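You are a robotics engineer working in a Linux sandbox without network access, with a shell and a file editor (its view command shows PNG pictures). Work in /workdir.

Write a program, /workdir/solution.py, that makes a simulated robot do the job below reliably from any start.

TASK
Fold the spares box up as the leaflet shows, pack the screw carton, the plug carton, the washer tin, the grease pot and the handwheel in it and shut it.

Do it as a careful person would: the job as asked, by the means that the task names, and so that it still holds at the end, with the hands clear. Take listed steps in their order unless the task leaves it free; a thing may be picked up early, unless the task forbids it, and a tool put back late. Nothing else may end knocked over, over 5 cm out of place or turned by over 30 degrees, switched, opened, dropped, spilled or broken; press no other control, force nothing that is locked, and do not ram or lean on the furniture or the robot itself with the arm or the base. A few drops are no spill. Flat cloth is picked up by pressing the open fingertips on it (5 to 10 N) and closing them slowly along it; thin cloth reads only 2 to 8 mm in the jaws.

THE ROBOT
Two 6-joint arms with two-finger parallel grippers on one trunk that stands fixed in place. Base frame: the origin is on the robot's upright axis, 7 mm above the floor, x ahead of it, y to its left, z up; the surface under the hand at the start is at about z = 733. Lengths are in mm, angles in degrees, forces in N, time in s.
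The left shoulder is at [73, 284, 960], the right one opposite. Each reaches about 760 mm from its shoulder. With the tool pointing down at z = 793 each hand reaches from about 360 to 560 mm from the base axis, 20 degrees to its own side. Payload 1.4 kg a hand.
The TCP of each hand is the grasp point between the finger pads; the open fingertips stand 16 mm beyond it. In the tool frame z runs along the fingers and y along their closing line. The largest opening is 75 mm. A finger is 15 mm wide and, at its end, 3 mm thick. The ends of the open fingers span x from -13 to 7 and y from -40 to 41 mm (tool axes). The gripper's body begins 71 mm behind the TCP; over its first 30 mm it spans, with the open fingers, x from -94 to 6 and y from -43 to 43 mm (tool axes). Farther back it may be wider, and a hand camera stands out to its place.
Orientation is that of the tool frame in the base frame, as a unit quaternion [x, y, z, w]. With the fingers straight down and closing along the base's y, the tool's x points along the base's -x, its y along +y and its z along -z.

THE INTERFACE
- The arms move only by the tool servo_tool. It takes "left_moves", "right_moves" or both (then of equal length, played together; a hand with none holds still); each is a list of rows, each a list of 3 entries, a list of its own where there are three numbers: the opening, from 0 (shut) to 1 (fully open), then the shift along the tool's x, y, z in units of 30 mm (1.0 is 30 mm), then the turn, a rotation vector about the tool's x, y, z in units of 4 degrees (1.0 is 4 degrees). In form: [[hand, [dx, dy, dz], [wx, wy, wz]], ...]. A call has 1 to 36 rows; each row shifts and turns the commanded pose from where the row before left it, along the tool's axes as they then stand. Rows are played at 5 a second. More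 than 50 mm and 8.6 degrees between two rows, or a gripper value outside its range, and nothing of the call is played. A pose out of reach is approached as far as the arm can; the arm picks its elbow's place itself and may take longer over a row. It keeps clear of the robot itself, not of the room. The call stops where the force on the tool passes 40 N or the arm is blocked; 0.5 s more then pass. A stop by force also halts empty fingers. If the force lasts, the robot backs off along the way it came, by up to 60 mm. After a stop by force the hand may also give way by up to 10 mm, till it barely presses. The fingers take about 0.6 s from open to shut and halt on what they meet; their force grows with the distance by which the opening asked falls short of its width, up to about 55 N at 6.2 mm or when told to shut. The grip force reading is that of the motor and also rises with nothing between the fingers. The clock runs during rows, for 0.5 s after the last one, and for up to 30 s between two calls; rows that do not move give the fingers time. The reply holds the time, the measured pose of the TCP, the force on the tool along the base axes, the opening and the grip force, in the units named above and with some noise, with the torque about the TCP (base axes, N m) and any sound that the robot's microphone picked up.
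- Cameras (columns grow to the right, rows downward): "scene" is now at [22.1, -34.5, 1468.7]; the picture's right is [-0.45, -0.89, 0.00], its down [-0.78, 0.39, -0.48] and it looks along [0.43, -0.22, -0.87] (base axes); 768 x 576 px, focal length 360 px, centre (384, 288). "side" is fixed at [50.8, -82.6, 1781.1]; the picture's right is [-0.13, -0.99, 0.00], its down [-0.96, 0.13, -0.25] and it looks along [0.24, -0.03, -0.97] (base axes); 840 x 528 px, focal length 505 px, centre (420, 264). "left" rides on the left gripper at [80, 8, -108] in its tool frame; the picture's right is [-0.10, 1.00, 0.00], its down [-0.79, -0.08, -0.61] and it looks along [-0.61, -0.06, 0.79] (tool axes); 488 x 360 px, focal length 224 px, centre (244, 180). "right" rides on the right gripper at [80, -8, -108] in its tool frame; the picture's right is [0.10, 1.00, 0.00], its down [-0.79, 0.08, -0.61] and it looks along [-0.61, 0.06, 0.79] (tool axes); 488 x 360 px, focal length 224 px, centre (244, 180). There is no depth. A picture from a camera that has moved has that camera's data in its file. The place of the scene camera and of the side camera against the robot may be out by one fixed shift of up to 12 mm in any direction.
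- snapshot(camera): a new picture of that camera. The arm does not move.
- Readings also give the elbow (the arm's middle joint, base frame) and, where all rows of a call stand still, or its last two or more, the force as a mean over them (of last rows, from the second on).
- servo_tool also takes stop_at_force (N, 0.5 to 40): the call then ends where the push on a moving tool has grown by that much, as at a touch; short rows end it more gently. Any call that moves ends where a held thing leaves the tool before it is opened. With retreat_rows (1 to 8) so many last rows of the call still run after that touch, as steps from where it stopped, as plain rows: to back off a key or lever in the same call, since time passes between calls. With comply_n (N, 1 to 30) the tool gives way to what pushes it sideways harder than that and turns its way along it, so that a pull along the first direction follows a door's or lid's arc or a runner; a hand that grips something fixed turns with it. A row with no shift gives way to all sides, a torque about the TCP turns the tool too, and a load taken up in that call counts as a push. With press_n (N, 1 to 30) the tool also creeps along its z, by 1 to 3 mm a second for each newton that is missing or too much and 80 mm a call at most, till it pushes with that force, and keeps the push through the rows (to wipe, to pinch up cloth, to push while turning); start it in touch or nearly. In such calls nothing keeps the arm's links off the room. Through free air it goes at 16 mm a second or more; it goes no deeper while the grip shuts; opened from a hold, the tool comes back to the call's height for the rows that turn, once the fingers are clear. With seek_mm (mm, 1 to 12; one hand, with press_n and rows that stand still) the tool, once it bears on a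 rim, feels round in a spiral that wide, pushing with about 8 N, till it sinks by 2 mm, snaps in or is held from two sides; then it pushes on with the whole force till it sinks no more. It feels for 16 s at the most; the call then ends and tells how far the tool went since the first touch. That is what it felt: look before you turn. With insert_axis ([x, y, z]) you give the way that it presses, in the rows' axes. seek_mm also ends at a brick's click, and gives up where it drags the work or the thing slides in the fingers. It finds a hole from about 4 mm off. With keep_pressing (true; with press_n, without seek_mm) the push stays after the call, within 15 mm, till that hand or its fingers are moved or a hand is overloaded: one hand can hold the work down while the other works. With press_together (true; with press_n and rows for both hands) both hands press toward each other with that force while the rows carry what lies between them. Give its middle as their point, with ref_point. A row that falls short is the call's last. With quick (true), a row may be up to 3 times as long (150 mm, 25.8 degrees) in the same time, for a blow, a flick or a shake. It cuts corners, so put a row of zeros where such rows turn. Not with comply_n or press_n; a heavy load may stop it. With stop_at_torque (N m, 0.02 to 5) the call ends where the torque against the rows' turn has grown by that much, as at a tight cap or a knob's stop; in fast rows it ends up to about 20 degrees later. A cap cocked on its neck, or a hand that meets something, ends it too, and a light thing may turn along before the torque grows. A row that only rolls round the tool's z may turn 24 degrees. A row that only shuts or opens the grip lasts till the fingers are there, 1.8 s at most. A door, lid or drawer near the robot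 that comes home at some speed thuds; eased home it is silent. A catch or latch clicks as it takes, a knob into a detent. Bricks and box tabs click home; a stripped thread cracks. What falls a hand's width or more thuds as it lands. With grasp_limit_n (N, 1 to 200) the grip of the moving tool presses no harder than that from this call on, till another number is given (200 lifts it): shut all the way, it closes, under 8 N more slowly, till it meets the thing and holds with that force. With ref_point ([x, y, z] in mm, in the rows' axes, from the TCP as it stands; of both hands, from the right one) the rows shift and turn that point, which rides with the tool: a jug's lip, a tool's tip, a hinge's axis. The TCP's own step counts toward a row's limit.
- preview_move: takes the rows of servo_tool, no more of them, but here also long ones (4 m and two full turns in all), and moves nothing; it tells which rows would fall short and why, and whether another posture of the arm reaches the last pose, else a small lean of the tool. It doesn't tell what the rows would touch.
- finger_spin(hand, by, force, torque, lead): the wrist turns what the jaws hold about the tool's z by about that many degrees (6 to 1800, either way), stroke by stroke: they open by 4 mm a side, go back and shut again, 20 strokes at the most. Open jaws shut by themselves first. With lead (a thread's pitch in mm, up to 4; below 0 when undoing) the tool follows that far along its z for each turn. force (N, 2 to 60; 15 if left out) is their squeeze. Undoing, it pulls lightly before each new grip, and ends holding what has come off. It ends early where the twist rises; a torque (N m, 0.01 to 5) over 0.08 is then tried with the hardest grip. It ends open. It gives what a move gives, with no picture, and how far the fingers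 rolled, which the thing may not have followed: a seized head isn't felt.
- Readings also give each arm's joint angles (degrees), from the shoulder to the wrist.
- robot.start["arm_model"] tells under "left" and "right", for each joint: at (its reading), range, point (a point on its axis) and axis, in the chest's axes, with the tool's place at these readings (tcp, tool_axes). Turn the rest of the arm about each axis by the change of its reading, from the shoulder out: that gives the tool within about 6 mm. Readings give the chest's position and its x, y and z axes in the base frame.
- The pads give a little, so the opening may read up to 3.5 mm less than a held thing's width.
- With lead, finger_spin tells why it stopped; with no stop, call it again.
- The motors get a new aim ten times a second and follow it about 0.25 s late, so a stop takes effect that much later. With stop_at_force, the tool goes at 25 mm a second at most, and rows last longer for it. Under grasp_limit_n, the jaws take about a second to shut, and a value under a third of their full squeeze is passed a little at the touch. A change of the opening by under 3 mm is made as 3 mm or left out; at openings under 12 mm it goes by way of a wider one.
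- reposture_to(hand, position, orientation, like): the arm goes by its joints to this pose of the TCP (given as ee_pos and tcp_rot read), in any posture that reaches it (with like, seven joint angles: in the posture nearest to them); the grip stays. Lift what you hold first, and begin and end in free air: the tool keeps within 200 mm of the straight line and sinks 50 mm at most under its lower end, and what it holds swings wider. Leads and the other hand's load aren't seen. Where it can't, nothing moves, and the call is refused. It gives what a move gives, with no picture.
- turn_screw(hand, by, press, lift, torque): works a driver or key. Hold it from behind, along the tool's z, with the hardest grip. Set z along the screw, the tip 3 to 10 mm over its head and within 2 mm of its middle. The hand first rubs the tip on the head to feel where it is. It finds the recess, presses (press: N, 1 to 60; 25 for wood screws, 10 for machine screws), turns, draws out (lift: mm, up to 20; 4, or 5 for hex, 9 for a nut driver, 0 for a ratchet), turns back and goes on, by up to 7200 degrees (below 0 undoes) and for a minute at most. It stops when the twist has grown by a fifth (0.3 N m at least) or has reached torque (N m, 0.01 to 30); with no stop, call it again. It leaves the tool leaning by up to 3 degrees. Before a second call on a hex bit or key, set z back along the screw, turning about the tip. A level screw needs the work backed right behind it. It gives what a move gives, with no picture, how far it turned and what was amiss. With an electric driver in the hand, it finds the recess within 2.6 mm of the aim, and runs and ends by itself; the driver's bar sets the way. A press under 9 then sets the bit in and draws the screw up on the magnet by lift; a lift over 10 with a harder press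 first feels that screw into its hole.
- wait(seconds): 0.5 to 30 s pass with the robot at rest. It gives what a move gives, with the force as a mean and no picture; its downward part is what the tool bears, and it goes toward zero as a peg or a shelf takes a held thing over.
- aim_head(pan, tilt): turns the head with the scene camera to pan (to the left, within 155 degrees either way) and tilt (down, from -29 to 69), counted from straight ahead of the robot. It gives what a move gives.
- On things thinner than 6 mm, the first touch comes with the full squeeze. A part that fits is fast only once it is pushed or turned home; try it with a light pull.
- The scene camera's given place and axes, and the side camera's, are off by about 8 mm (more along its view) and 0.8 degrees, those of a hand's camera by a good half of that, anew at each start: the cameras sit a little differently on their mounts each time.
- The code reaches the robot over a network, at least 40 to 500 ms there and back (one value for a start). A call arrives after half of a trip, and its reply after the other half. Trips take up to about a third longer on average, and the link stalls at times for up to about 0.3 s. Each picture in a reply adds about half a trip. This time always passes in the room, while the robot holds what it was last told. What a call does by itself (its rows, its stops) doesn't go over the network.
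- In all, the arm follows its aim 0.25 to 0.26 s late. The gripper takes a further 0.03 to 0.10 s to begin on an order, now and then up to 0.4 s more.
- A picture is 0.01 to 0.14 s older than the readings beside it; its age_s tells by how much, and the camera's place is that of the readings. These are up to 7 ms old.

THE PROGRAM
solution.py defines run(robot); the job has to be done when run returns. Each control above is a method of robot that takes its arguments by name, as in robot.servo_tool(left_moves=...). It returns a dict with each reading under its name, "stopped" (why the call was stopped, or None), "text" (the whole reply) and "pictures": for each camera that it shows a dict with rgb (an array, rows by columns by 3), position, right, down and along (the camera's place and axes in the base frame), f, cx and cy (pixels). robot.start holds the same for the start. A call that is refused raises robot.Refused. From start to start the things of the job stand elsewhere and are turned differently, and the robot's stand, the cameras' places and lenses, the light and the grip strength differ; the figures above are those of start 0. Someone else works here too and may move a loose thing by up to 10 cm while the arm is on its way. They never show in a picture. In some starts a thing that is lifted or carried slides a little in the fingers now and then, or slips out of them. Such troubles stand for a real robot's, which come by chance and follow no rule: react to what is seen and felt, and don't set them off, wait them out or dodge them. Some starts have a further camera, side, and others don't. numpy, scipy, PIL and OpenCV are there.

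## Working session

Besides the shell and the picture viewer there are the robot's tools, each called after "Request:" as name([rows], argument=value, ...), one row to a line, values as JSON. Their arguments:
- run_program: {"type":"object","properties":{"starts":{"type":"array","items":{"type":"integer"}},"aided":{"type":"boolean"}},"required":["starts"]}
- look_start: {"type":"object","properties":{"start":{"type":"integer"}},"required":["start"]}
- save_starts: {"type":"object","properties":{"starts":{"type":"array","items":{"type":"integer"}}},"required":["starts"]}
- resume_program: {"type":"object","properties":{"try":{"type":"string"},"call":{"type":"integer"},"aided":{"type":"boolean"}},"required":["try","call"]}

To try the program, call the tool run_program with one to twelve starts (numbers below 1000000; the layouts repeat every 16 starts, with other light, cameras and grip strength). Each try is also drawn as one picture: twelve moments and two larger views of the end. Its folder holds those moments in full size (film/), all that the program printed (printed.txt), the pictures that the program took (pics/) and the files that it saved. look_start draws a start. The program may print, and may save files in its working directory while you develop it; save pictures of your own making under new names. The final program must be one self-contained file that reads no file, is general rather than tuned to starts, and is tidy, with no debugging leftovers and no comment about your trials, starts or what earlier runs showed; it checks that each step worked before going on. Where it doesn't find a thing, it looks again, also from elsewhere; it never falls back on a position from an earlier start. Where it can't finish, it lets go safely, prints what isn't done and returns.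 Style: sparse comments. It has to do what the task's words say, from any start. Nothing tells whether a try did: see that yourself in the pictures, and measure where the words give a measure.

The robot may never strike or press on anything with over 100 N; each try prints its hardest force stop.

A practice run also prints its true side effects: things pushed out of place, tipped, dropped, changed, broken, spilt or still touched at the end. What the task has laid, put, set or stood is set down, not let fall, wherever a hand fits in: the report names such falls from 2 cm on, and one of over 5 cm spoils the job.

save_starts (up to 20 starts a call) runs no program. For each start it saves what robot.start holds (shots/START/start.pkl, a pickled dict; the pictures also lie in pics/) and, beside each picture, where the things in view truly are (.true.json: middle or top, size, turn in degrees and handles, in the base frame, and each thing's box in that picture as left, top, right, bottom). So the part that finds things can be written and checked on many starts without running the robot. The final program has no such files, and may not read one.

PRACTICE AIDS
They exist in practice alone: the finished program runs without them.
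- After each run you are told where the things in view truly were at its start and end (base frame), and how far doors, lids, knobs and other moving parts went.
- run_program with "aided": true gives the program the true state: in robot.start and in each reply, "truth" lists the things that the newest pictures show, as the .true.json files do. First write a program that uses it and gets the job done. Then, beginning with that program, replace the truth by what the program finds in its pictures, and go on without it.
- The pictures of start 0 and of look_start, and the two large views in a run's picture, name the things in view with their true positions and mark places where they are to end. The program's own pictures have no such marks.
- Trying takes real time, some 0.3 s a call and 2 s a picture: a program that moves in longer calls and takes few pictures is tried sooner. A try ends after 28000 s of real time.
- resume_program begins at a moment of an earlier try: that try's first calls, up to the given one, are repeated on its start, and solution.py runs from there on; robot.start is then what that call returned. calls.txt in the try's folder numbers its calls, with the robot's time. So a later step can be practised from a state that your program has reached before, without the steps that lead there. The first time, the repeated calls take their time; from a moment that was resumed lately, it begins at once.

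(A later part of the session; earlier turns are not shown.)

```bash
cd /workdir/src; cat e_plan.py g_pack.py h_lid.py i_run.py
```

```text
# ---------------------------------------------------------------- setting the box where the hands can work on it

ALL_CARD = ("bench", *PANELS)


class Hinge:
    """A crease, and steps for an open hand that reaches across it. A positive roll turns it the way the card folds.

    The way is the hand's place along the crease, which way round it is and how it leans along the crease."""

    def __init__(self, box, name, way=(0, 1, 0)):
        self.origin, self.axes = box.crease(name)
        self.along, self.flip, self.pitch = way

    def out(self, angle):
        return self.axes @ rot(Y, -angle)[:, 0]

    def point(self, angle, radius):
        return self.origin + self.axes[:, 1] * self.along + self.out(angle) * radius - self.out(angle + 90) * CARD / 2

    def polar(self, p):
        x, _, z = (p - self.origin) @ self.axes
        radius = np.hypot(x, z)
        return wrap(np.degrees(np.arctan2(z, x) + CARD / 2 / radius) - 90) + 90, radius

    def step(self, p, roll, width, finger=1, depth=0.0, **more):
        """The pad of the outer (1) or the inner (-1) finger at p, so far from its end."""
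        R = self.axes @ rot(Y, -roll) @ rot(X, self.pitch) @ leaning(90 * self.flip)
        up = R.T @ self.out(roll + 90)
        across = finger * np.sign(R[:, 1] @ self.out(roll)) * width / 2
        return Step(p, R, width, TIP + (-5 * np.clip(10 * up[0], -1, 1), across, 0) + depth * up, **more)


def each_way(steps, alongs, pitches=range(-30, 31, 10), **more):
    """Options for both hands, from a function that gives the key steps for a way of reaching across a crease."""
    ways = {way: steps(way) for way in product(alongs, (1, -1), pitches)}
    return [Option(hand, own, abs(way[0]) / 40 + (way[2] / 11) ** 2, way, **more) for way, own in ways.items() for hand in HANDS]


def lowest(R):
    """The point of the shut fingertips that touches a level surface first."""
    return TIP - np.clip(10 * R[2], -1, 1) * (5, 2, 0)


def pinch(box, name, way, angle=None, radius=22):
    """The fingers shut on a standing panel."""
    hinge, angle = Hinge(box, name, way), angle or box.angles[name]
    return hinge.step(hinge.point(angle, radius) + hinge.out(angle + 90) * CARD / 2, angle - 90, 0, speed=35)


def presses(box, spots, force, against=0 * Z):
    """The ways to hold the card down with shut fingers, and what they may touch."""
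    options, attitudes = [], [(0, 0), *product(range(0, 360, 45), (17, 34))]
    for yaw, (toward, lean) in product(range(0, 360, 45), attitudes):
        R = leaning(yaw, toward, lean)
        for spot in spots:
            down = Step(box.at(*spot, CARD), R, 0, lowest(R), speed=30)
            steps = [down.shifted(-70 * R[:, 2]), down, down.but(push=against - force * Z), down.but(push=-force * Z)]
            options += [Option(hand, steps, lean / 8) for hand in HANDS]
    return options, ["bench"] + [name for name in PANELS if box.pose(name)[1][2, 2] > 0.98]


def clamps(box, ys, force=7):
    """The ways to hold the box by one of its standing sides."""
    def steps(name, way):
        shut = pinch(box, name, way)
        return [shut.shifted(55 * Z, width=30), shut.but(width=30, hold=3), shut, shut.but(hold=6), shut.but(push=-force * Z)]

    return [option for name, s in zip(SIDES, (1, -1)) if box.angles[name] > 70
            for option in each_way(partial(steps, name), [s * y for y in ys], range(-30, 31, 15))], ALL_CARD


def drags(box):
    """The ways to set the open fingertips on the base."""
    options = []
    for x, y, yaw, pitch in product((-40, 20), (-40, 40), range(0, 360, 30), (-20, 0, 20)):
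        down = Step(box.at(x, y, CARD), box.axes @ leaning(yaw) @ rot(Y, pitch), OPEN, TIP - 5 * np.sign(pitch) * X, speed=30)
        options += [Option(hand, [down.shifted(70 * Z), down, down, down.but(push=-9 * Z)], abs(pitch) / 5) for hand in HANDS]
    return options, ("bench", "base")


def approach(rig, hand, steps):
    if not rig.hold:
        rig.make_way(hand, steps)
    rig.travel(hand, steps[0])
    if rig.eyes.track([hand]) > 9:
        raise Failed("the box has moved")


@contextmanager
def holding(rig, hold):
    approach(rig, hold.hand, hold.steps)
    rig.move(hold.hand, [hold.steps[1], *hold.steps[3:]], 30)
    rig.hold = hold
    yield
    rig.hold = None
    rig.move(hold.hand, hold.steps[1::-1])


@contextmanager
def working(rig, ways, sweeps=()):
    """Gets one hand to hold the box and the other to where its work begins; gives that hand and its way."""
    work, hold = arrange(rig, ways, sweeps)
    with holding(rig, hold):
        approach(rig, work.hand, work.steps)
        yield work.hand, work.way
        rig.make_way(hold.hand, hold.steps)


def between(box, goal, share):
    return box.moved(box.centre + share * (goal.centre - box.centre), box.yaw + share * (goal.yaw - box.yaw))


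def haul(rig, goal):
    """The best grip for sliding the box toward a goal, and how far that gets it. Only a grip on a side can turn it."""
    box, shifted = rig.box, goal.moved(goal.centre, rig.box.yaw)
    grips = [(*clamps(box, (-50, 0, 50), 0), goal)]
    if len(rig.loose()) == len(rig.spares) and box.distance(shifted) > 12:
        grips.append((*drags(box), shifted))
    for share, (options, touching, end) in product((1, 0.75, 0.5, 0.3), grips):
        merits = dict.fromkeys(options, 0)
        for part in (0, 0.5, 1):
            merits = {option: merits[option] + option.merit for option in rig.rate(merits, touching, between(box, end, part * share))}
        if merits:
            return max(merits, key=merits.get), between(box, end, share)
    return None, box


def slide(rig, goal):
    for _ in range(5):
        box, (grip, stop) = rig.box, haul(rig, goal)
        if not grip:
            return
        turn, held = stop.axes @ box.axes.T, grip.steps[-1]
        *off, there = (step.but(p=box.carried(step.p, stop), R=turn @ step.R) for step in (*grip.steps[:2], held))
        push = held.push + (0.5 - 0.45 * held.push[2]) * unit(there.p - held.p)
        steps = [*grip.steps, held.but(push=push), there.but(push=push, hold=1), there, *off[::-1]]
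        approach(rig, grip.hand, steps)
        rig.move(grip.hand, steps[1:], 25)
        rig.relocate(stop)
        rig.park(grip.hand)
        rig.eyes.track(shift=15, turn=8)
        log('slid', grip.hand[0], round(rig.box.distance(stop)), round(rig.box.distance(goal)))
        if rig.box.distance(goal) < 14 or rig.box.distance(box) < 5:
            return


def clearance(box, poses, things):
    """How far the box stays from these things in each pose, given as x, y, z and yaw."""
    points = (rim(box)[0][::3] - box.centre) @ box.axes
    return block_gaps(poses[:, None, :3] + points @ rot(Z, -poses[:, 3]), 0, things).min(1)


def roomy(rig, poses, sweeps, gap):
    """The poses in which the box can go through these sets of angles."""
    for angles in sweeps:
        poses = poses[clearance(rig.box.folded(angles), poses, rig.walls + TRUNK) > gap]
    return poses


def places(rig, sweeps):
    """The poses on the bench to which the box can be slid in a straight line, and how much is in the way."""
    box, here = rig.box, np.r_[rig.box.centre, rig.box.yaw]
    turns, pitch = (range(-50, 51, 10), 20) if max(map(box.angles.get, SIDES)) > 70 else ([0], 10)
    goals = np.array([(x, y, here[2], here[3] + turn) for x, y, turn in product(range(240, 600, pitch), range(-340, 220, pitch), turns)])
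    goals = goals[(rig.inland(goals[:, :3]) > 80) & (rig.inland(goals[:, :3] + 110 * rot(Z, goals[:, 3])[..., 1]) > 25)]
    goals = roomy(rig, goals, [{}, *sweeps], 12)
    least, shares = min(clearance(box, here[None], rig.walls + TRUNK)[0] - 1, 10), np.linspace(0.1, 1, 10)
    for share in shares:
        goals = goals[clearance(box, here + share * (goals - here), rig.walls + TRUNK) > least]
    # A lid that hangs over the bench's edge sags, and catches on it on the way back.
    blocked = 3.0 * (rig.inland(goals[:, :3] + 228 * rot(Z, goals[:, 3])[..., 1]) < 5) * (box.angles["lid"] < 5)
    for spare in rig.loose().values():
        gaps = leeway(box, here + shares[:, None, None] * (goals - here), spare.foot).min(0)
        blocked += (gaps < spare.radius + 8) * (1 + 4 * spare.tries)
    return goals, blocked


def leeway(box, poses, points):
    """How far points of the bench are from the box in these poses."""
    local = np.einsum("...i,...ij", points - poses[..., :3], rot(Z, poses[..., 3]))
    return block_gaps(local, 0, box.moved(0 * Z, 0).blocks())


def best_place(rig, goals, blocked, worth):
    """Tries the goals, each time the one that may be the best for all that is known."""
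    points, bounds, found = goals * (1, 1, 0, 2.5), np.zeros(len(goals)), [(-np.inf, 0)]
    fares = np.linalg.norm(points - np.r_[rig.box.centre[:2], 0, 2.5 * rig.box.yaw], axis=1) / 30 + 24 * blocked ** 0.7
    while len(found) <= min(len(goals), np.interp(max(found)[0], (-160, -90, -45, -25), (600, 150, 40, 10))):
        k = np.argmax(bounds - fares)
        found.append((worth(rig.box.moved(goals[k, :3], goals[k, 3])) - fares[k], k))
        bounds = np.minimum(bounds, found[-1][0] + fares[k] + 1.5 * np.linalg.norm(points - points[k], axis=1))
        bounds[k] = -np.inf
    value, k = max(found)
    return (rig.box.moved(goals[k, :3], goals[k, 3]), value) if len(goals) and value + fares[k] > -100 else (None, -np.inf)


def crowding(rig, box):
    """When the spares are to be packed, the fingers need room between them and the box."""
    lacks = [(1 + spare.tries) * max(40 - block_gaps(spare.foot[None], spare.radius, box.blocks())[0], 0) for spare in rig.loose().values()]
    return sum(lacks) / 2 * (box.angles["front wall"] > 80)


def best_ways(rig, box, works, holds=None):
    """The best options for working and for holding, were the box to lie like this one, and their merit."""
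    def rated(options, touching=ALL_CARD, angles=()):
        return rig.rate(options, touching, box.folded(dict(angles)))

    works = rated(*works)
    if not works:
        return None, None, -150
    work, hold, value = rig.pair(works, rated(*holds)) if holds else (works[0], None, 2 * works[0].merit)
    return work, hold, max(value, works[0].merit - 100) - crowding(rig, box)


def arrange(rig, ways, sweeps=()):
    """Slides the box, if need be, to where one of the ways can be carried out with room to spare, and returns the best."""
    enough = -45
    for _ in range(4):
        box, options = rig.box, ways(rig.box)
        free = len(roomy(rig, np.array([[*box.centre, box.yaw]]), sweeps, 2))
        work, hold, value = best_ways(rig, box, *options) if free else (None, None, -np.inf)
        if value < enough:
            rig.eyes.count(rig.loose())
            goal, promise = best_place(rig, *places(rig, sweeps), lambda there: best_ways(rig, there, *options)[2])
            log_place(value, goal, promise)
        if work and (value >= enough or value > promise - 5):
            log_plan(rig, work, hold, value)
            return work, hold
        if not goal:
            break
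        clear_way(rig, goal)
        slide(rig, goal)
        enough = min(enough, promise - 15)
    raise Failed("the hands cannot get at the box")


# ---------------------------------------------------------------- packing

CARTON_SLOTS = [(-41, -28), (41, -28)]
ROUND_SLOTS = [(-55, 38), (0, 58), (55, 38)]


def grasps(rig, name, pitches, skews, rolls=(0,), shifts=(0,)):
    """The ways to set the open fingers round a spare, each with the yaw and the width that it then has in them."""
    spare, options = rig.spares[name], []
    ways = product(range(0, 360, 15), (0,), (0,)) if spare.round else product(range(0, 360, 90), skews, shifts)
    for (side, skew, shift), pitch, roll in product(ways, pitches, rolls):
        length, width = np.roll(spare.size[:2], side // 90)
        top = spare.hub or (width, 0)
        width, height = (width, 0) if roll or pitch > 35 else top
        R, steep = rot(Z, spare.yaw + side + skew) @ rot(X, roll) @ DOWN @ rot(Y, -pitch), max(pitch - 31, 0)
        fits = min(width + abs(skew) * 0.6, np.hypot(length, width)) < 68 and top[0] * abs(R[2, 1]) < 9
        if fits and abs(shift) <= max(length / 2 - 10 - abs(skew) * width / 100, 0):
            p = spare.foot + shift * heading(spare.yaw + side) + max(height + abs(R[2, 1]) * width / 2, 3 * (pitch - 52)) * Z
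            down = Step(p, R, min(1.35 * width + 11 + abs(skew) / 2, OPEN), lowest(R), speed=45)
            over = down.but(p=p + 60 * Z - R[:, 2] * (16 + steep * np.array([6, 6, 1])), R=R @ rot(Y, steep))
            cost = (pitch / 18) ** 2 + (roll / 5) ** 2 + (abs(skew) + abs(shift)) / 2 + width / 3
            options += [Option(hand, [over, down], cost, (spare.yaw + skew, width)) for hand in HANDS]
    return rig.rate(options, ("bench", "walls", "base", name))


def taken(steps, spare, goal, turn=0):
    """These steps round a spare, once it stands elsewhere."""
    return [step.but(p=goal + rot(Z, turn) @ (step.p - spare.foot), R=rot(Z, turn) @ step.R) for step in steps]


def transfers(rig, name, goals):
    """The ways to lift a spare to one of these places, the best first."""
    spare, options = rig.spares[name], []
    pitches = (-12, 0, 12, 22, 31) if stretch(np.array(goals)).max() < 570 else (0, 16, 31, 38, 45)
    for grasp, turn in product(grasps(rig, name, pitches, (-12, 0, 12))[:90], range(0, 360, 30)):
        (over, down), (yaw, width) = grasp.steps, grasp.way
        turned_steps = taken(grasp.steps, spare, 0, rig.box.yaw + turn - yaw)
        cost = (0 if spare.round else 10 * abs(heading(turn)[1])) - grasp.merit
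        for rank, goal in enumerate(goals):
            options.append(Option(grasp.hand, [over, *(step.shifted(goal, width=width + 14) for step in turned_steps)], cost + rank / 2, down))
    return [option for option in rig.rate(options, ("bench", "base", name)) if option.merit > -65]


def stretch(p):
    return np.hypot(p[..., 0] - 60, np.abs(p[..., 1]) - 300)


def draws(rig, name):
    """The ways to slide a spare nearer to the robot and away from what is round it, the best first."""
    spare, things = rig.spares[name], rig.walls + rig.things(rig.box, ("bench", "base", name))
    goals = np.array([spare.foot + far * heading(way) for far in (40, 80, 120) for way in range(0, 360, 15)])
    gaps = block_gaps(np.linspace(spare.foot, goals, 9) + 10 * Z, spare.radius, things)
    clear = (gaps.min(0) >= np.minimum(gaps[0], 10)) & (rig.inland(goals) > 70)
    costs = np.maximum(stretch(goals), 450) / 4 - block_gaps(goals, 90, rig.walls) / 4 - np.minimum(gaps[-1], 40) / 2
    options, pinches = [], grasps(rig, name, (0, 20, 32, 41, 47, 52, 56), range(-48, 49, 12), (-22, -11, 0, 11, 22), (-16, -8, 0, 8, 16))
    for grasp, k in product(pinches[:30], np.flatnonzero(clear)):
        over, down = grasp.steps
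        midway = [down.shifted(share * (goals[k] - spare.foot), width=grasp.way[1]) for share in (0.25, 0.5, 0.75)]
        options.append(Option(grasp.hand, [over, *taken(grasp.steps, spare, goals[k]), *midway], costs[k] - grasp.merit, down))
    return rig.rate(options, ("bench", "walls", "base", name))


def shift(rig, name, plan, lifted):
    """Returns whether the spare stayed in the fingers all the way."""
    arm, spare, (over, above, there), down = rig.arms[plan.hand], rig.spares[name], plan.steps[:3], plan.way
    rig.move(arm.name, [down.shifted(8 * Z), down.but(speed=18)])
    down = down.but(push=np.clip(0.15 * (down.p - arm.reached(down)), -2, 2) - 2 * Z)
    rig.move(arm.name, [down, down.but(width=0, hold=7)], 30 if down.width < 50 else 14)
    log_grasp(rig, arm, down)
    legs = [[over], [above.but(speed=110)], [there.shifted(8 * Z), there.but(push=-1.5 * Z, speed=18, hold=1)]] if lifted else [[there.but(hold=1)]]
    clear = over
    try:
        for leg in legs:
            if arm.opening > 10:
                rig.move(arm.name, [step.but(width=0) for step in leg])
                clear = over if leg[0] is over else above
    except Failed:
        rig.move(arm.name, [step.but(width=0) for step in [clear, over, down] * lifted])
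        raise
    held, (p, R) = arm.opening > 10, arm.pose(arm.aim, down.at)
    rig.move(arm.name, [clear.but(p=p, R=R, hold=4), clear])
    spare.foot = spare.foot + held * (there.p - down.p)
    return held


def deliver(rig, name, goals):
    """Gets a spare to one of these places, sliding it nearer first if it can't be lifted from where it is."""
    eyes, spare, seen_by = rig.eyes, rig.spares[name], None
    for _ in range(18):
        lifts, before = transfers(rig, name, goals), spare.foot
        plan = max(lifts or draws(rig, name), key=lambda option: option.merit + 12 * (option.hand == seen_by), default=None)
        if not plan:
            break
        rig.make_way(plan.hand, plan.steps)
        rig.travel(plan.hand, plan.steps[0])
        if not seen_by:
            if not eyes.spot(name, eyes.glance(plan.hand), 260) or np.linalg.norm(spare.foot - before) > 25:
                log('unseen')
                eyes.search(name)
            seen_by = np.linalg.norm(spare.foot - before) < 25 and plan.hand
            log(f'look{plan.hand[0]}', round(np.linalg.norm(spare.foot - before)))
            continue
        eyes.confirm()
        seen_by, held = None, shift(rig, name, plan, bool(lifts))
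        if not (held and eyes.spot(name, eyes.glance(plan.hand), 60)):
            log('unseen')
            eyes.search(name)
        log('held' if held else 'LOST', 'lift' if lifts else 'draw', np.linalg.norm(goals - spare.foot, axis=1).min().round())
        if held and np.linalg.norm(goals - spare.foot, axis=1).min() < 11:
            spare.tries = 0
            return
    raise Failed(f"the {name} could not be moved")


def clear_way(rig, goal):
    """Sets the spares that would be in the way of the box aside, toward the bench's end."""
    poses = np.linspace([*rig.box.centre, rig.box.yaw], [*goal.centre, goal.yaw], 11)
    spots = np.array([(x, y, goal.centre[2]) for x, y in product(range(250, 740, 14), range(-700, 200, 14))])
    spots = spots[(rig.inland(spots) > 55) & (stretch(spots) < 650) & (block_gaps(spots, 65, rig.walls) > 0)]
    for name, spare in rig.loose().items():
        if leeway(rig.box, poses[1:], spare.foot).min() < spare.radius + 8 and spare.tries < 2:
            gaps = np.minimum(leeway(rig.box, poses[:, None], spots).min(0) - spare.radius - 18,
                              block_gaps(spots, spare.radius + 8, rig.things(rig.box, ("bench", name))))
            costs = spots @ rig.bench[0][1][:, 1] / 8 + np.maximum(stretch(spots), 560) / 6 - np.minimum(gaps, 25)
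            free = []
            for k in np.argsort(costs):
                if gaps[k] > 0 and all(np.linalg.norm(spots[k] - other) > 25 for other in free):
                    free.append(spots[k])
            log('aside', name, len(free))
            spare.tries += 1
            if not free:
                raise Failed(f"there is no room for the {name}")
            deliver(rig, name, free[:24])


def vacancies(rig, name):
    """The free slots for a spare in the box or, if others have strayed onto them, any free spots there."""
    spare, others = rig.spares[name], rig.things(rig.box, (*ALL_CARD, name))
    for spots, radius in ((ROUND_SLOTS if spare.round else CARTON_SLOTS, 20), (product(range(-50, 51, 20), repeat=2), spare.radius)):
        spots = np.array([rig.box.at(*spot, CARD) for spot in spots])
        free = block_gaps(spots + 10 * Z, radius, others) > 0
        if free.any():
            return spots[free]
    raise Failed(f"there is no room for the {name}")


def pack_all(rig):
    def ways(box):
        turns = [box.axes @ leaning(yaw) @ rot(Y, -pitch) for yaw, pitch in product((0, 180), (0, 15))]
        steps = [[Step(box.at(*slot, 15), R, 50) for slot in CARTON_SLOTS + ROUND_SLOTS] for R in turns]
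        return [([Option(hand, own, 10) for own in steps], (*ALL_CARD, *rig.spares))]

    hand = HANDS[int(sum(spare.foot[1] for spare in rig.spares.values()) < 0)]
    log_start(rig, 'pack')
    for _ in range(14):
        name, spare = min(rig.loose().items(), key=lambda item: (item[1].tries, stretch(item[1].foot)))
        log('|', name)
        try:
            arrange(rig, ways)
            spare.tries += 1
            deliver(rig, name, vacancies(rig, name))
        except Failed as failure:
            log('FAILED', failure)
            rig.let_go()
            rig.eyes.track()
            rig.eyes.count(rig.spares)
        if not rig.loose():
            rig.eyes.count(rig.spares)
        if not rig.loose():
            return
    raise Failed("these could not be packed: " + ", ".join(rig.loose()))


# ---------------------------------------------------------------- the lid

# For the lid's two creases: the angle to bend each to, the angles to leave them at, and where to hold the box down.
HOISTS = {
    "lid": (42, {"lid": 12}, [(x, 118) for x in (-60, -25, 0, 25, 60)]),
    "back wall": (58, {"back wall": 22, "lid": 20}, [(0, -10), (0, 10), (-60, 10), (60, 10), (-25, 74), (33, 74)]),
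}


def swung(box, angle):
    """The box with its lid so far from flat."""
    wall = min(box.angles["back wall"] + 0.58 * (angle - swing(box)), 88)
    return box.folded({"back wall": wall, "lid": angle - wall})


def swing(box):
    return box.angles["back wall"] + box.angles["lid"]


def hoist(rig, name):
    """Pulls the lid up by its flap till a crease has given, and lowers it to where it rests."""
    peak, rest, spots = HOISTS[name]
    start = {"back wall": 0, name: rig.box.angles[name]}
    sweeps = [{**start, name: angle} for angle in np.linspace(start[name], peak, 7)]

    def held(way, angles, flap=32):
        box = rig.box.folded(angles)
        pull = np.interp(box.angles["back wall"], (25, 55), (0, 5)) * box.pose("lid")[1][:, 1]
        return pinch(box, "lid flap", way, max(84 - swing(box), flap)).but(push=pull, speed=50)

    def steps(way, stride=1):
        first, *up = (held(way, angles) for angles in sweeps[::stride])
        last = held(way, rest, 68)
        a, b = pinch(rig.box.folded(start), "lid flap", way).but(R=first.R, width=44), last.but(width=40, hold=3)
        return [a.shifted(55 * Z), a, first.but(hold=6), *up, up[-1].but(hold=3), last, b, b.shifted(-55 * b.R[:, 2], hold=0)]

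    def ways(box):
        return [each_way(partial(steps, stride=3), (-40, 0, 40))], (*presses(box.folded(start), spots, 19), sweeps[-1])

    with working(rig, ways, sweeps) as (hand, way):
        rig.move(hand, steps(way), 25)
        rig.box = rig.box.folded({**start, **rest, "lid flap": 65})


def on_lid(box, way, angle, radius, roll, **more):
    """The rear fingertip on the lid, while the front one hangs before the flap."""
    lid = swung(box, angle)
    return Hinge(box, "back wall", way).step(Hinge(lid, "lid", way).point(lid.angles["lid"], radius), roll, OPEN, **more)


def raising_steps(box, way, count):
    angles = np.linspace(min(swing(box), 140), np.clip(swing(box), 108, 140), count)
    steps = [on_lid(box, way, angle, np.interp(angle, (60, 100), (173, 151)), 0).shifted(-Z * np.interp(angle, (20, 60, 100), (38, 30, 0)))
             for angle in angles]
    behind = steps[0].shifted(20 * box.axes[:, 1])
    slanted = on_lid(box, (*way[:2], way[2] * np.interp(swing(box), (60, 90), (1, 1.8))), 90, 149, 0)
    return [behind.shifted(90 * Z, R=slanted.R), behind, *steps]


def lowering_steps(box, way):
    upright = box.folded({"back wall": 82, "lid": 42})
    return [on_lid(upright, way, angle, 149, roll, speed=30) for angle, roll in ((124, -3), (136, -5), (148, -8), (160, -10))]


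def tucking_steps(box, way):
    """The front finger takes the flap past the inner wall and rolls up out of the way; the rear one presses the lid home."""
    shut = box.folded({"back wall": 88, "lid": 67})
    return [on_lid(shut, way, angle, radius, roll, push=box.axes @ (0, back, -down), speed=20) for angle, radius, roll, back, down in (
        (156, 122, -9, 0, 1), (155, 108, -8, 4, 1), (155, 96, -7, 7, 3), (163, 96, 1, 7, 2), (170, 96, 8, 6, 2),
        (170, 114, 8, -1, 1), (173, 118, 0, -1, 2), (181, 122, -10, 0, 5))]


def backings(box):
    """The ways for shut fingers to push the back wall upright, so that the wings clear the ears, and to keep the box from sliding."""
    options, back = [], box.axes[:, 1]
    for x, yaw, pitch, roll in product((-50, 0, 50), range(0, 360, 30), (0, -17, -34), (-25, 0, 25)):
        R = rot(X, pitch) @ rot(Y, roll) @ leaning(yaw)
        overhang = (np.vstack([FINGER_TAPER, FINGER_TAPER * (1, -1, 1)]) @ -R[1]).max()
        touch = Step(box.at(x, 101 + 20 * max(overhang, 0), 32), box.axes @ R, 0, speed=25)
        beside = touch.shifted(38 * back, speed=45)
        steps = [beside.shifted(70 * Z), beside, touch.but(push=-back), touch.but(push=-4 * back), touch.but(push=-back)]
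        options += [Option(hand, steps, abs(x) / 20 + abs(roll) / 10 + 8 * max(overhang, 0)) for hand in HANDS]
    return options, ("back wall", "lid"), {"back wall": 88, "lid": 20}


def shut_lid(rig, name):
    def ways(box):
        def key_steps(way):
            return raising_steps(box, way, 3) + lowering_steps(box, way)[1::2] + tucking_steps(box, way)[1::2]

        return (each_way(key_steps, (-30, 0, 30), alone=4, inland=85), ALL_CARD, {"back wall": 0, "lid": 0}), backings(box)

    work, hold = arrange(rig, ways, [swung(rig.box, angle).angles for angle in np.arange(swing(rig.box), 90, 10)])
    hand, arm = work.hand, rig.arms[work.hand]
    approach(rig, hand, work.steps)
    rig.move(hand, raising_steps(rig.box, work.way, 7))
    rig.box = swung(rig.box, max(swing(rig.box), 108))
    rig.travel(hold.hand, hold.steps[0])
    rig.move(hold.hand, hold.steps[1:2])
    for step in lowering_steps(rig.box, work.way):
        rig.play({hand: arm.rows([step]), hold.hand: rig.arms[hold.hand].rows(hold.steps[2:3])})
        log('lag', (arm.reached(step) - step.p).round())
        log_step(rig, hand, step, hold.steps[2].p - rig.arms[hold.hand].reached(hold.steps[2]))
        if arm.reached(step)[2] > step.p[2] + 14:
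            raise Failed("the lid does not come down")
    rig.move(hold.hand, hold.steps[3:])
    rig.hold, steps = hold, tucking_steps(rig.box, work.way)
    rig.guide(hand, steps, 3, (3, 0, 7))
    rig.hold = None
    rig.move(hold.hand, hold.steps[1::-1])
    rig.move(hand, [steps[-1].but(push=-14 * Z, hold=3), steps[-1].but(push=0 * Z), steps[-1].shifted(140 * Z, push=0 * Z, speed=60)])
    rig.box = rig.box.folded({"back wall": 88, "lid": 94, "lid flap": 85})


# ---------------------------------------------------------------- the job

JOB = [
    ("find the things", lambda rig: rig.eyes.survey()),
    ("fold the sides up", fold_sides),
    *((f"turn the {ear} in", fold, turn_in, 80, ear) for ear in EARS),
    ("raise the front wall", fold, raise_front, 40, "wall top", "inner wall"),
    ("lock the front wall", fold, lock_front, 165, "wall top", "inner wall"),
    ("pack the spares", pack_all),
    ("fold the lid flap", fold, turn_up, 58, "lid flap"),
    *((f"fold the {wing}", fold, turn_up, 85, wing) for wing in WINGS),
    ("crease the lid", fold, hoist, 5, "lid"),
    ("raise the back wall", fold, hoist, 24, "back wall", "lid"),
    ("shut the lid", fold, shut_lid, 177, "back wall", "lid"),
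]


def run(robot):
    rig = Rig(robot)
    for done, (_, step, *details) in enumerate(JOB):
        try:
            step(rig, *details)
        except (Failed, robot.Refused) as failure:
            rig.let_go()
            print(f"Stopped, as {failure}. Still to do:", "; ".join(what for what, *_ in JOB[done:]))
            return
    print("The box is folded, packed and shut.")
```

```bash
cd /workdir/src; cat f_fold.py x_practice.py
```

```text
# ---------------------------------------------------------------- folding

FINGER_END = np.array([(x, y, 0) for x in (6, -7) for y in (2.7, 0)])
FINGER_TAPER = np.array([(x, y, -1) for x in (0.01, -0.66) for y in (0.19, 0)])
FRONT_SPOTS = list(product((-55, -25, 0, 25, 55), (0, 50)))
ON_CORNER = (-30, -20, -9, 9, 20, 30)
LOCKED = {"front wall": 90, "wall top": 80, "inner wall": 100}

# The panels that are turned up from the bench: their span, the force that this takes, the angle to rest at,
# and where to work on them and to hold the card down.
UPTURNS = {
    "right side": (49, 6.5, 90, (-50, 0, 50), list(product((-60, 0), (-50, 0, 50)))),
    "left side": (49, 6.5, 90, (-50, 0, 50), list(product((60, 0), (-50, 0, 50)))),
    "right lid wing": (41.5, 7.1, 94, (47, 15, -20), list(product((-50, 0), (208, 243, 275)))),
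    "left lid wing": (41.5, 7.1, 94, (-47, -15, 20), list(product((50, 0), (208, 243, 275)))),
    "lid flap": (42, 7.9, 68, (-55, -25, 0, 25, 55), list(product((-55, -25, 0, 25, 55), (245, 280)))),
}


def sprung(angle):
    """Where a crease comes to rest that has been bent this far."""
    return max(0.63 * (angle - 14), 0)


def curl(box):
    """How far the front wall's upper half is bent over."""
    return box.angles["wall top"] + box.angles["inner wall"]


def bend(rig, hand, hinge, steps, most, inward=0.0, back=False):
    """Takes a finger round a crease, pushing harder while it lags, and perhaps back. Returns how far the card was bent."""
    arm, more, peak, done = rig.arms[hand], np.zeros(3), 0.0, []
    for step in steps:
        axes = hinge.axes @ rot(Y, -hinge.polar(step.p)[0])
        for _ in range(5):
            done.append(step.but(push=step.push + axes @ (more - X * inward * max(more[2], 0))))
            rig.move(hand, done[-1:])
            off = (step.p - arm.reached(done[-1])) @ axes
            if abs(off[0]) > 19 or off[2] < -20:
                log('slip', round(peak), off)
                raise Failed("the finger slipped off the card")
            peak = max(peak, hinge.polar(arm.reached(done[-1]))[0])
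            log_step(rig, hand, done[-1], off @ rig.box.axes.T)
            off[0] -= np.clip(off[0], 0, 10 * inward)
            more = np.clip(more + (0.07, 0.1 * bool(inward), 0.25) * off, (-1.5, -3, -most), (2.5, 3, most))
            if off[2] < (2 if step is steps[-1] else 5):
                break
    log(f'peak{peak:.0f},{more[2]:.0f}N')
    steps = [step for step in done[::-1] if back and hinge.polar(step.p)[0] > sprung(peak)]
    rig.move(hand, [step.but(push=share * step.push, speed=60, hold=0) for step, share in zip(steps, np.linspace(0.6, 0, len(steps)))])
    return peak


def lift_steps(hinge, span, force, end):
    """The outer finger gets under a panel's edge and lifts it.

    Leaning on the edge with one corner, it rocks over onto the other, which takes the edge up by friction
    just far enough for that other corner to be turned in under it."""
    def edge(angle, lean=0.0, lift=0.0, pitch=14, yaw=9, speed=5 + span / 5, **more):
        rocked = copy(hinge)
        rocked.pitch = sign * pitch
        step = rocked.step(hinge.point(angle, span), -8, 55, push=lift * Z - lean * hinge.out(0), speed=speed, **more)
        return step.but(R=rot(Z, -sign * yaw) @ step.R, at=step.at * (np.sign(pitch), 1, 1))

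    sign, full = np.sign(hinge.pitch), force + 5.5
    beside = edge(0, 0, 0, -8, -9, 30).shifted(9 * hinge.out(0))
    first = [beside.shifted(60 * Z), beside, beside.but(push=-5 * Z, hold=1), edge(0, full, -3, -8, -9, 30, hold=2),
             edge(0, full, -1.5, yaw=-9, hold=1), edge(0, full, -1, hold=1)]
    return first, [edge(angle, full * np.interp(angle, (18, 36), (1, 0.45)), force * np.interp(angle, (0, 14, 24, 38), (0, 0.55, 0.35, 0.1)))
                   for angle in np.arange(6, end + 1, 6)]


def sweep_steps(hinge, span, force, start, end):
    """The outer finger comes down beside a raised panel and takes it on round its crease."""
    depth = min(span * np.sin(np.radians(start)), 15.0)
    edge = hinge.step(hinge.point(start, span), -8, 55, depth=depth, speed=30)
    beside = edge.shifted(9 * hinge.out(0))
    first, steps = [beside.shifted((depth + 25) * Z), beside, edge, edge.but(push=-force / 2 * np.cos(np.radians(start)) * hinge.out(0))], []
    for angle in np.linspace(start, end, 2 + int((end - start) / 13))[1:]:
        roll, width = np.interp(angle, (start, start + 60), (-8, 4)), np.interp(angle, (40, 90), (55, 32))
        push = hinge.out(angle + 90) - max(np.cos(np.radians(angle)), 0.2) * hinge.out(angle)
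        push *= force * (angle + 16 - max(start, sprung(angle))) / 95
        if angle < 90 + roll:
            steps.append(hinge.step(hinge.point(angle, span), roll, width, depth=depth, push=push, speed=35))
        else:
            steps.append(hinge.step(hinge.point(angle, span - depth), roll, width, push=push * span / (span - depth), speed=35))
    return first, steps


def upturn_ways(name, box):
    span, force, goal, alongs, spots = UPTURNS[name]

    def key_steps(way):
        hinge = Hinge(box, name, way)
        first, lift = lift_steps(hinge, span, force, 24)
        *sweep, last = sweep_steps(hinge, span, force, 25, 14 + goal / 0.63)[1][::-3][::-1]
        return [first[0], *first[2:], lift[-1], *sweep, last.but(push=2 * last.push)]

    return [each_way(key_steps, alongs, ON_CORNER)], presses(box, spots, 19, 1.2 * force * Hinge(box, name).out(0))


def turn_up(rig, name):
    """Lifts a panel off the bench, and bends it so far over that it springs back to its angle."""
    span, force, goal = UPTURNS[name][:3]
    beyond = 14 + goal / 0.63
    with working(rig, partial(upturn_ways, name), [{name: 60}, {name: 90}]) as (hand, way):
        for _ in range(5):
            hinge, start = Hinge(rig.box, name, way), rig.box.angles[name]
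            first, steps = sweep_steps(hinge, span, force, start, beyond) if start >= 12 else lift_steps(hinge, span, force, 48)
            rig.move(hand, first)
            rest = max(start, sprung(bend(rig, hand, hinge, steps, force * (2.2 if start >= 12 else 0.6), back=True)))
            beside = hinge.step(hinge.point(rest, span) + 12 * hinge.out(0), -8, 55)
            rig.move(hand, [beside, beside.shifted(40 * Z)])
            rig.box = rig.box.folded({name: rest})
            if start >= 12:
                rig.eyes.gauge(shapes(name))
            short = goal - rig.box.angles[name]
            if short < 2.5 or start >= 12 and beyond > 174:
                break
            beyond = min(beyond + short * (start >= 12), 176)


def ear_steps(box, name, way, count=15, end=160):
    """The inner finger takes an ear round while the outer one stays behind the side, which it sets upright in the end."""
    side, (roll, flip, pitch) = PANELS[name][0], way
    hinge, wall, start = Hinge(box.folded({side: 88}), name), Hinge(box, side, (0, flip, pitch)), box.angles[name]
    inward, steps = -wall.out(0), []
    for angle in np.linspace(start, end, count):
        R, onward = wall.step(hinge.origin, np.interp(angle, (40, 120), (roll, 0)), 0).R, hinge.out(angle + 90)
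        mirror, depth = np.array([1, np.sign(R[:, 1] @ inward), 1]), np.interp(angle, (-30, 0, 40, 110), (24, 36, 35, 20))
        corners = (FINGER_END + np.multiply.outer((0, depth / -R[2, 2]), FINGER_TAPER)).reshape(-1, 3) * mirror @ R.T * (1, 1, 0)
        ahead = corners @ onward
        jut = np.average(corners, 0, np.exp(ahead / 3))
        jut += onward * (ahead.max() - jut @ onward)
        p = hinge.point(angle, np.interp(angle, (20, 160), (49, 36))) + (22 - depth) * Z
        width = max((p - jut - hinge.origin) @ inward + np.interp(angle, (100, end), (12, 2)), 13)
        steps.append(Step(p, R, width, TIP + mirror * Y * width / 2 + jut @ R, onward * np.interp(angle, (start, 100, end), (0, 1, 0)), 40))
    beside = steps[0].shifted(-hinge.out(start + 90) * (10 + 0.8 * max(87 - box.angles[side], 0)))
    upright = wall.step(hinge.origin - 20 * hinge.out(0) + 5 * Z, 0, 72, push=3 * inward, speed=30, hold=2)
    clear = upright.shifted(-8 * inward, push=0 * Z, hold=0)
    return [beside.shifted(55 * Z), beside, *steps, upright, clear, clear.shifted(45 * Z)]


def turn_in(rig, name):
    def ways(box):
        options = each_way(lambda way: ear_steps(box, name, way, 4), (-15, -5))
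        for option in options:
            overhang = (FINGER_TAPER @ option.steps[2].R.T @ Hinge(box, name).out(180)).max()
            option.cost += 5 + option.way[0] / 3 + 20 * max(overhang, 0)
        return (options, (name, PANELS[name][0])), presses(box, list(product((-55, 55), (-165, -55, 55, 116))), 16)

    with working(rig, ways) as (hand, way):
        steps = ear_steps(rig.box, name, way)
        rig.move(hand, steps[:3], 20)
        bend(rig, hand, Hinge(rig.box.folded({PANELS[name][0]: 88}), name), steps[3:-3], 4, 0.7)
        # Pinched flat, it springs back to square; a wall would jam under an ear that stands out.
        rig.move(hand, [steps[-4].but(width=0, hold=5), *steps[-3:]])
        rig.box = rig.box.folded({name: 89, PANELS[name][0]: 90})


def set_upright(rig, name, angle=90):
    """Friction in a well bent crease keeps a panel at the angle to which the fingers turn it."""
    def steps(way):
        a, b = pinch(rig.box, name, way), pinch(rig.box, name, way, angle)
        return [a.shifted(60 * Z, width=32), a.but(width=32), a.but(hold=5), b.but(push=-2 * Z, hold=2), b.but(width=32, hold=3),
                b.shifted(-60 * b.R[:, 2], width=32)]

    work, _ = arrange(rig, lambda box: [(each_way(steps, (-50, 0, 50)), [name])])
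    approach(rig, work.hand, work.steps)
    rig.move(work.hand, steps(work.way), 15)
    rig.box = rig.box.folded({name: 90})


def raise_front(rig, name):
    """Lifts the front wall by its far edge, takes its upper half between the fingers and bends it over against the lower one."""
    def held(way, wall, top, force=0.0):
        push = force * Hinge(rig.box, "front wall").out(wall + 90)
        return pinch(rig.box.folded({"front wall": wall, name: top}), name, way, radius=-1).but(push=push)

    def strokes(way):
        hinge, wall, top = Hinge(rig.box, "front wall", way), rig.box.angles["front wall"], curl(rig.box)
        start, span, wall = wall + top / 2, 100.5 * np.cos(np.radians(top / 2)), max(wall, 78 - top)
        first, lift = lift_steps(hinge, span, 2.6, 60) if start < 7 else sweep_steps(hinge, span, 2.8, start, max(start, 60 - top / 2))
        upper, shut = Hinge(rig.box.folded({"front wall": wall}), name, way), held(way, wall, top, 2.5)
        down = [upper.step(upper.point(top, radius), top - 90, width, push=shut.push - upper.out(top), speed=35)
                for radius, width in ((40, 55), (20, 40), (0, 22))]
        over = [held(way, *row) for row in np.linspace((wall, top, -5), (3, 107, -6), 6)[1:]]
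        free = held(way, 30, 57).but(width=36, hold=3)
        back = [held(way, 0, 110, -10).but(hold=2), held(way, 30, 70, 2), held(way, 55, 55, 3), held(way, 30, 57), free]
        return first, lift + down[:2], [down[2], shut.but(hold=5), *over, *back, free.shifted(75 * Z, hold=0, speed=60)]

    def key_steps(way):
        first, lift, rest = strokes(way)
        return first + lift[-2:] + rest[1::3] + rest[-4::3]

    with working(rig, lambda box: ([each_way(key_steps, (-20, 0, 20), ON_CORNER)], presses(box, FRONT_SPOTS, 19))) as (hand, way):
        first, lift, rest = strokes(way)
        rig.move(hand, first)
        bend(rig, hand, Hinge(rig.box, "front wall"), lift, 4)
        rig.move(hand, rest, 15)
        rig.box = rig.box.folded({"front wall": 20, name: 54, "inner wall": 2})


def roll_step(box, way, wall, top, radius, backed=True):
    """The inner finger on the inner wall, and perhaps the outer one behind the front wall."""
    first, roll = min(top * 0.9, 96), max(np.interp(top, (80, 120, 160), (-28, -8, 14)), -wall / 3)
    hinge, inner = Hinge(box, "front wall", way), Hinge(box.folded({"front wall": wall, "wall top": first}), "inner wall", way)
    p = inner.point(top - first, radius) + np.interp(wall + top, (170, 190), (2.7, 0)) * hinge.out(0)
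    gap = (hinge.origin - p) @ hinge.out(0) + np.interp(top, (120, 160), (1.5, 8))
    push = np.interp(wall + top, (120, 180, 230, 250), (0, 5, 5, 3)) * -Z - np.interp(wall, (40, 90), (2, 4)) * hinge.out(0)
    return hinge.step(p, roll, gap / np.cos(np.radians(roll)) if backed else 45, -1, push=push, speed=35)


def lock_front(rig, name):
    """Rolls the inner wall down over the ears, easing off once so that they spring back, and pinches it till its tabs click home."""
    def steps(way):
        top = curl(rig.box)
        rising = [roll_step(rig.box, way, *row, False) for row in np.linspace((rig.box.angles["front wall"], top, 7), (90, max(top, 80), 12), 5)]
        rolling = [roll_step(rig.box, way, 90, max(top, angle), radius) for angle, radius in (
            (82, 15), (95, 25), (80, 25), (97, 27), (110, 30), (123, 31), (136, 33), (148, 35), (160, 37))]
        beside = rising[0].shifted(-25 * rig.box.axes[:, 1], push=0 * Z)
        return [beside.shifted(60 * Z), beside, *rising, *rolling]

    def ways(box):
        options = each_way(lambda way: [steps(way)[k] for k in (0, 1, 6, -1)], (-20, 0, 20), range(-20, 21, 10))
        return (options, ALL_CARD, LOCKED), presses(box, FRONT_SPOTS, 19, -5 * box.axes[:, 1])

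    if curl(rig.box) < 38:
        return raise_front(rig, name)
    arrange(rig, ways)
    for side in SIDES:
        set_upright(rig, side)
    with working(rig, ways) as (hand, way):
        hinge, rolling, rig.heard = Hinge(rig.box, "front wall", way), steps(way), ""
        rig.move(hand, rolling[:2], 15)
        rig.guide(hand, rolling[2:], 6, (4, 4, 8), 11)
        rig.move(hand, [rolling[-1].but(width=0, hold=5)])
        log('W', rig.arms[hand].opening)
        if not 8 < rig.arms[hand].opening < 38:
            raise Failed("the inner wall is not between the fingers")
        for roll, height in ((18, 12), (24, 9), (14, 9), (20, 14)):
            shut = hinge.step(hinge.point(90, height) - 7 * hinge.out(0), roll, 0, push=-5 * Z, hold=6)
            free = shut.shifted(10 * Z, width=40, push=0 * Z, hold=4)
            for grip in (55, 25, 10, 4):
                rig.move(hand, [shut], grip)
                log(rig.arms[hand].opening)
            rig.move(hand, [free])
            if "click" in rig.heard:
                break
        rig.move(hand, [free.shifted(70 * Z, width=50, hold=0)])
        rig.box = rig.box.folded({**LOCKED, **dict.fromkeys(EARS[:2], 90)})


def shapes(name):
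    """The sets of angles that a panel, and those that fold with it, may have."""
    if name in LOCKED:
        return [LOCKED] + [dict(zip(LOCKED, (wall, 0.9 * top, 0.1 * top))) for wall, top in product(range(0, 71, 5), range(0, 130, 9))]
    if name in SIDES:
        ears = borne_by([name]) - {name}
        return [{**dict.fromkeys(ears, ear), name: angle} for angle in range(0, 104, 3) for ear in range(0, -50 if angle > 78 else -1, -8)]
    if name == "back wall":
        pairs = sorted(product(range(88, 0, -5), range(94, -2, -5)), key=sum, reverse=True)
        return [{"back wall": wall, "lid": lid, "lid flap": flap} for wall, lid in pairs if abs(lid - wall) < 35
                for flap in ((85,) if wall + lid > 165 else (70, 58, 45, 30))]
    if name in EARS:
        return [{PANELS[name][0]: side, name: angle} for angle, side in product(range(-58, 90, 3), range(76, 95, 3))]
    return [{name: angle} for angle in range(0, 112, 2)]


def fold(rig, action, least, *names):
    """Works on creases until they are seen to rest at this angle or more, taken together."""
    def angle():
        return sum(map(rig.box.angles.get, names))

    trouble = "it springs back"
    for _ in range(7):
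        before = angle()
        log_start(rig, names[0])
        try:
            action(rig, names[0])
        except Failed as failure:
            log('FAILED', failure)
            trouble = failure
            rig.mishaps.append({hand: arm.aim for hand, arm in rig.arms.items()})
            rig.let_go()
        rig.eyes.inspect(shapes(names[0]))
        log_end(rig, *names)
        if angle() >= min(least, before + 10):
            rig.mishaps.clear()
        if angle() >= least:
            return
    raise Failed(f"the {names[-1]} could not be folded: {trouble}")


def fold_sides(rig):
    for name in sorted(SIDES, key=lambda name: -best_ways(rig, rig.box, *upturn_ways(name, rig.box))[2]):
        fold(rig, turn_up, 84, name)

np.set_printoptions(precision=1, suppress=True, linewidth=200)
import pickle, os, time, traceback, resource
WATCH, DATA, T0 = (), [], time.time()


class Spy:
    """Passes calls on, keeps the truth and the numbers of the calls."""
    def __init__(s, robot): s.robot, s.start, s.Refused, s.n, s.T, s.fresh, s.last = robot, robot.start, robot.Refused, 0, {}, {}, None
    def __getattr__(s, name):
        def call(**k):
            s.n += 1; s.last = r = getattr(s.robot, name)(**k)
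            if name == 'snapshot':
                for t in r.get('truth', []): k = t['name'].replace('spares box ', ''); s.T[k] = t; s.fresh[k] = s.n
                if 'leaflet' in s.T:
                    c = np.array(s.T['leaflet']['centre']); d = np.linalg.norm(c - s.__dict__.setdefault('leaf', c))
                    if d > 2: log(f'[{s.n} LEAFLET {d:.0f}]'); s.leaf = c
            if r.get('stopped'): log(f'[{s.n} STOP {r["stopped"][:70]}]')
            for line in r['text'].split('\n'):
                if 'heard' in line.lower(): log(f'[{s.n}{line[6:60]}]')
            return r
        return call


LOG = open('log.txt', 'w') if os.path.basename(os.getcwd()) not in ('src', 'dev') else open('/tmp/log.txt', 'w')
LOUD = False


def log(*a):
    print(*a, end=' ', file=LOG, flush=True)
    if LOUD: print(*a, end=' ')


def short(k): return ''.join(w[0] for w in k.split())


def save(rig, tag):
    eyes = rig.eyes
    S = dict(arms=rig.arms, box=rig.box, bench=rig.bench, walls=rig.walls), {k: (s.foot, s.yaw) for k, s in rig.spares.items()}, dict(tracker=eyes.tracker, casts=eyes.casts, mounts=eyes.mounts)
    def flat(o):
        if isinstance(o, dict): return {k: flat(v) for k, v in o.items()}
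        if isinstance(o, (Arm, Box, Tracker, Build)): return {'__c': type(o).__name__, **flat(vars(o))}
        return o
    pickle.dump([flat(x) for x in S], open(f'{rig.robot.n}.pkl', 'wb')); log(f'<{tag}@{rig.robot.n}>')


def log_start(rig, name): log(f'\n{time.time() - T0:.0f}s'); print(rig.robot.n, resource.getrusage(0).ru_maxrss // 1024, round(time.process_time()), file=open('mem.txt', 'a')); save(rig, short(name))


def log_end(rig, *names):
    T, b = rig.robot.T, rig.box; t = T.get('spares box')
    if t: log('=>', (b.centre - t['centre'])[:2].round(), round(b.yaw - t['yaw']), ' '.join(f"{short(k)}{T[k]['now']:.0f}/{a:.0f}" for k, a in b.angles.items() if k in T and (k in names or abs(T[k]['now'] - a) > 3.5 and rig.robot.fresh[k] > rig.robot.n - 12)))


def log_gauge(eyes, names, views, scanned):
    rig = eyes.rig; T = rig.robot.T
    log('g', ','.join(f"{T[k]['now'] if k in T else np.nan:.0f}/{scanned.angles[k]:.0f}/{rig.box.angles[k]:.0f}" for k in names))
    pickle.dump((names, {k: t['now'] for k, t in T.items() if 'now' in t}, (rig.box.centre, rig.box.yaw, rig.box.angles), [(v.camera, v.picture, v.cast, vars(eyes.tracker.lens(v)), v.arms) for v in views]), open(f'g{rig.robot.n}.pkl', 'wb'))


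def log_spot(eyes, name, view):
    rig = eyes.rig; T = rig.robot.T
    if name in T and 'spares box' in T and rig.robot.fresh[name] > rig.robot.n - 2:
        d = rig.spares[name].foot - eyes.tracker.lens(view).place; e = rig.spares[name].foot - T[name]['centre'] - (rig.box.centre - T['spares box']['centre'])
        with open('spots.txt', 'a') as f: print(rig.robot.n, short(name), view.camera, *(e @ rot(Z, bearing(d)))[:2].round(), round(np.linalg.norm(d)), round(np.degrees(np.arcsin(-unit(d)[2]))), *T[name]['centre'][:2], file=f)


def log_grasp(rig, arm, down):
    if WATCH: log('grasp', round(np.degrees(np.arccos(-down.R[2, 2]))), down.p, ((arm.reached(down) - down.p) @ rot(Z, bearing(down.R[:, 2]))).round(), arm.opening); rig.robot.snapshot(camera=arm.name)


def log_place(value, goal, promise): log(f'place {value:.0f}->{promise:.0f}', goal and f'{goal.centre[0]:.0f},{goal.centre[1]:.0f},{goal.yaw:.0f}')


def log_plan(rig, work, hold, value):
    log(f'plan{value:.0f}', work.hand[0], work.way if isinstance(work.way, tuple) and len(work.way) == 3 else '', '%.0f,%.0f' % tuple(((hold.steps[1].p - rig.box.centre) @ rig.box.axes)[:2]) if hold else '')


def peek(rig, *names, cams=('left', 'right', 'scene')):
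    n = rig.robot.n
    for c in cams:
        rig.robot.snapshot(camera=c)
        if names and all(rig.robot.fresh.get(k, 0) > n for k in names): break
    return [rig.robot.T[k]['now'] if rig.robot.fresh.get(k, 0) > n else None for k in names]


def log_step(rig, hand, step, off):
    if WATCH: log('\n', peek(rig, *WATCH, cams=(hand, 'scene', OTHER[hand])), 'off', (off @ rig.box.axes).round(), 'P', (step.push @ rig.box.axes).round(), rig.robot.T['spares box']['centre'][:2])


def begin(robot, state=None):
    if 't' not in robot.start: robot.start = robot.wait(seconds=0.5)
    rig = Rig(Spy(robot)); eyes = rig.eyes
    if state:
        def un(o):
            if not isinstance(o, dict): return o
            d = {k: un(v) for k, v in o.items()}
            if '__c' not in d: return d
            c = globals()[d.pop('__c')]
            if c is Box: return Box(d['centre'], d['yaw'], d['angles'])
            x = c.__new__(c); vars(x).update(d); return x
        import base64, zlib
        a, s, e = map(un, pickle.loads(zlib.decompress(base64.b85decode(state)))); vars(rig).update(a); vars(eyes).update(e)
        rig.robot.n = FIRST_CALL
        for k, sp in spares().items():
            if k in s: sp.foot, sp.yaw = s[k]; sp.packed = rig.box.holds(sp.foot); rig.spares[k] = sp
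        if not s:
            for (k, sp), sl in zip(spares().items(), CARTON_SLOTS + ROUND_SLOTS): sp.foot, sp.yaw, sp.packed = rig.box.at(*sl, CARD), rig.box.yaw, True; rig.spares[k] = sp
        if robot.start['t'] > 1:
            for h, a in rig.arms.items():
                q = a.q; a.read(robot.start)
                if np.abs(a.q - q).max() > 1:
                    print('RESYNC', h, a.q - q); a.rebase(a.q); p, R = frames(h, a.q)[2:]
                    a.read(rig.robot.reposture_to(hand=h, position=list(p), orientation=list(Rot.from_matrix(R).as_quat())))
    return rig


def job(rig, a=0, b=None):
    # 0 sides, 1-4 ears, 5 raise, 6 lock, 7 pack, 8 flap, 9-10 wings, 11 hoist, 12 crease, 13 shut
    for k, (_, f, *args) in list(enumerate(JOB[1:]))[a:b]:
        log(f'#{k}'); f(rig, *args)
    log('\nEND'); save(rig, 'end')


def run(robot):
    global FIRST_CALL, WHICH
    if 't' not in robot.start: robot.start = robot.wait(seconds=0.5)
    _, FIRST_CALL, WHICH, STATE = min(STATES, key=lambda s: abs(s[0] + 1 - robot.start['t']), default=(0, 0, '', None))
    rig = begin(robot, STATE)
    try:
        if not STATE: rig.eyes.survey()
        main(rig)
    except Exception as e:
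        save(rig, 'err'); text = 'ERR', repr(e), [f'{f.name}:{f.lineno}' for f in traceback.extract_tb(e.__traceback__)][2:]
        log(*text); print(*text)
```

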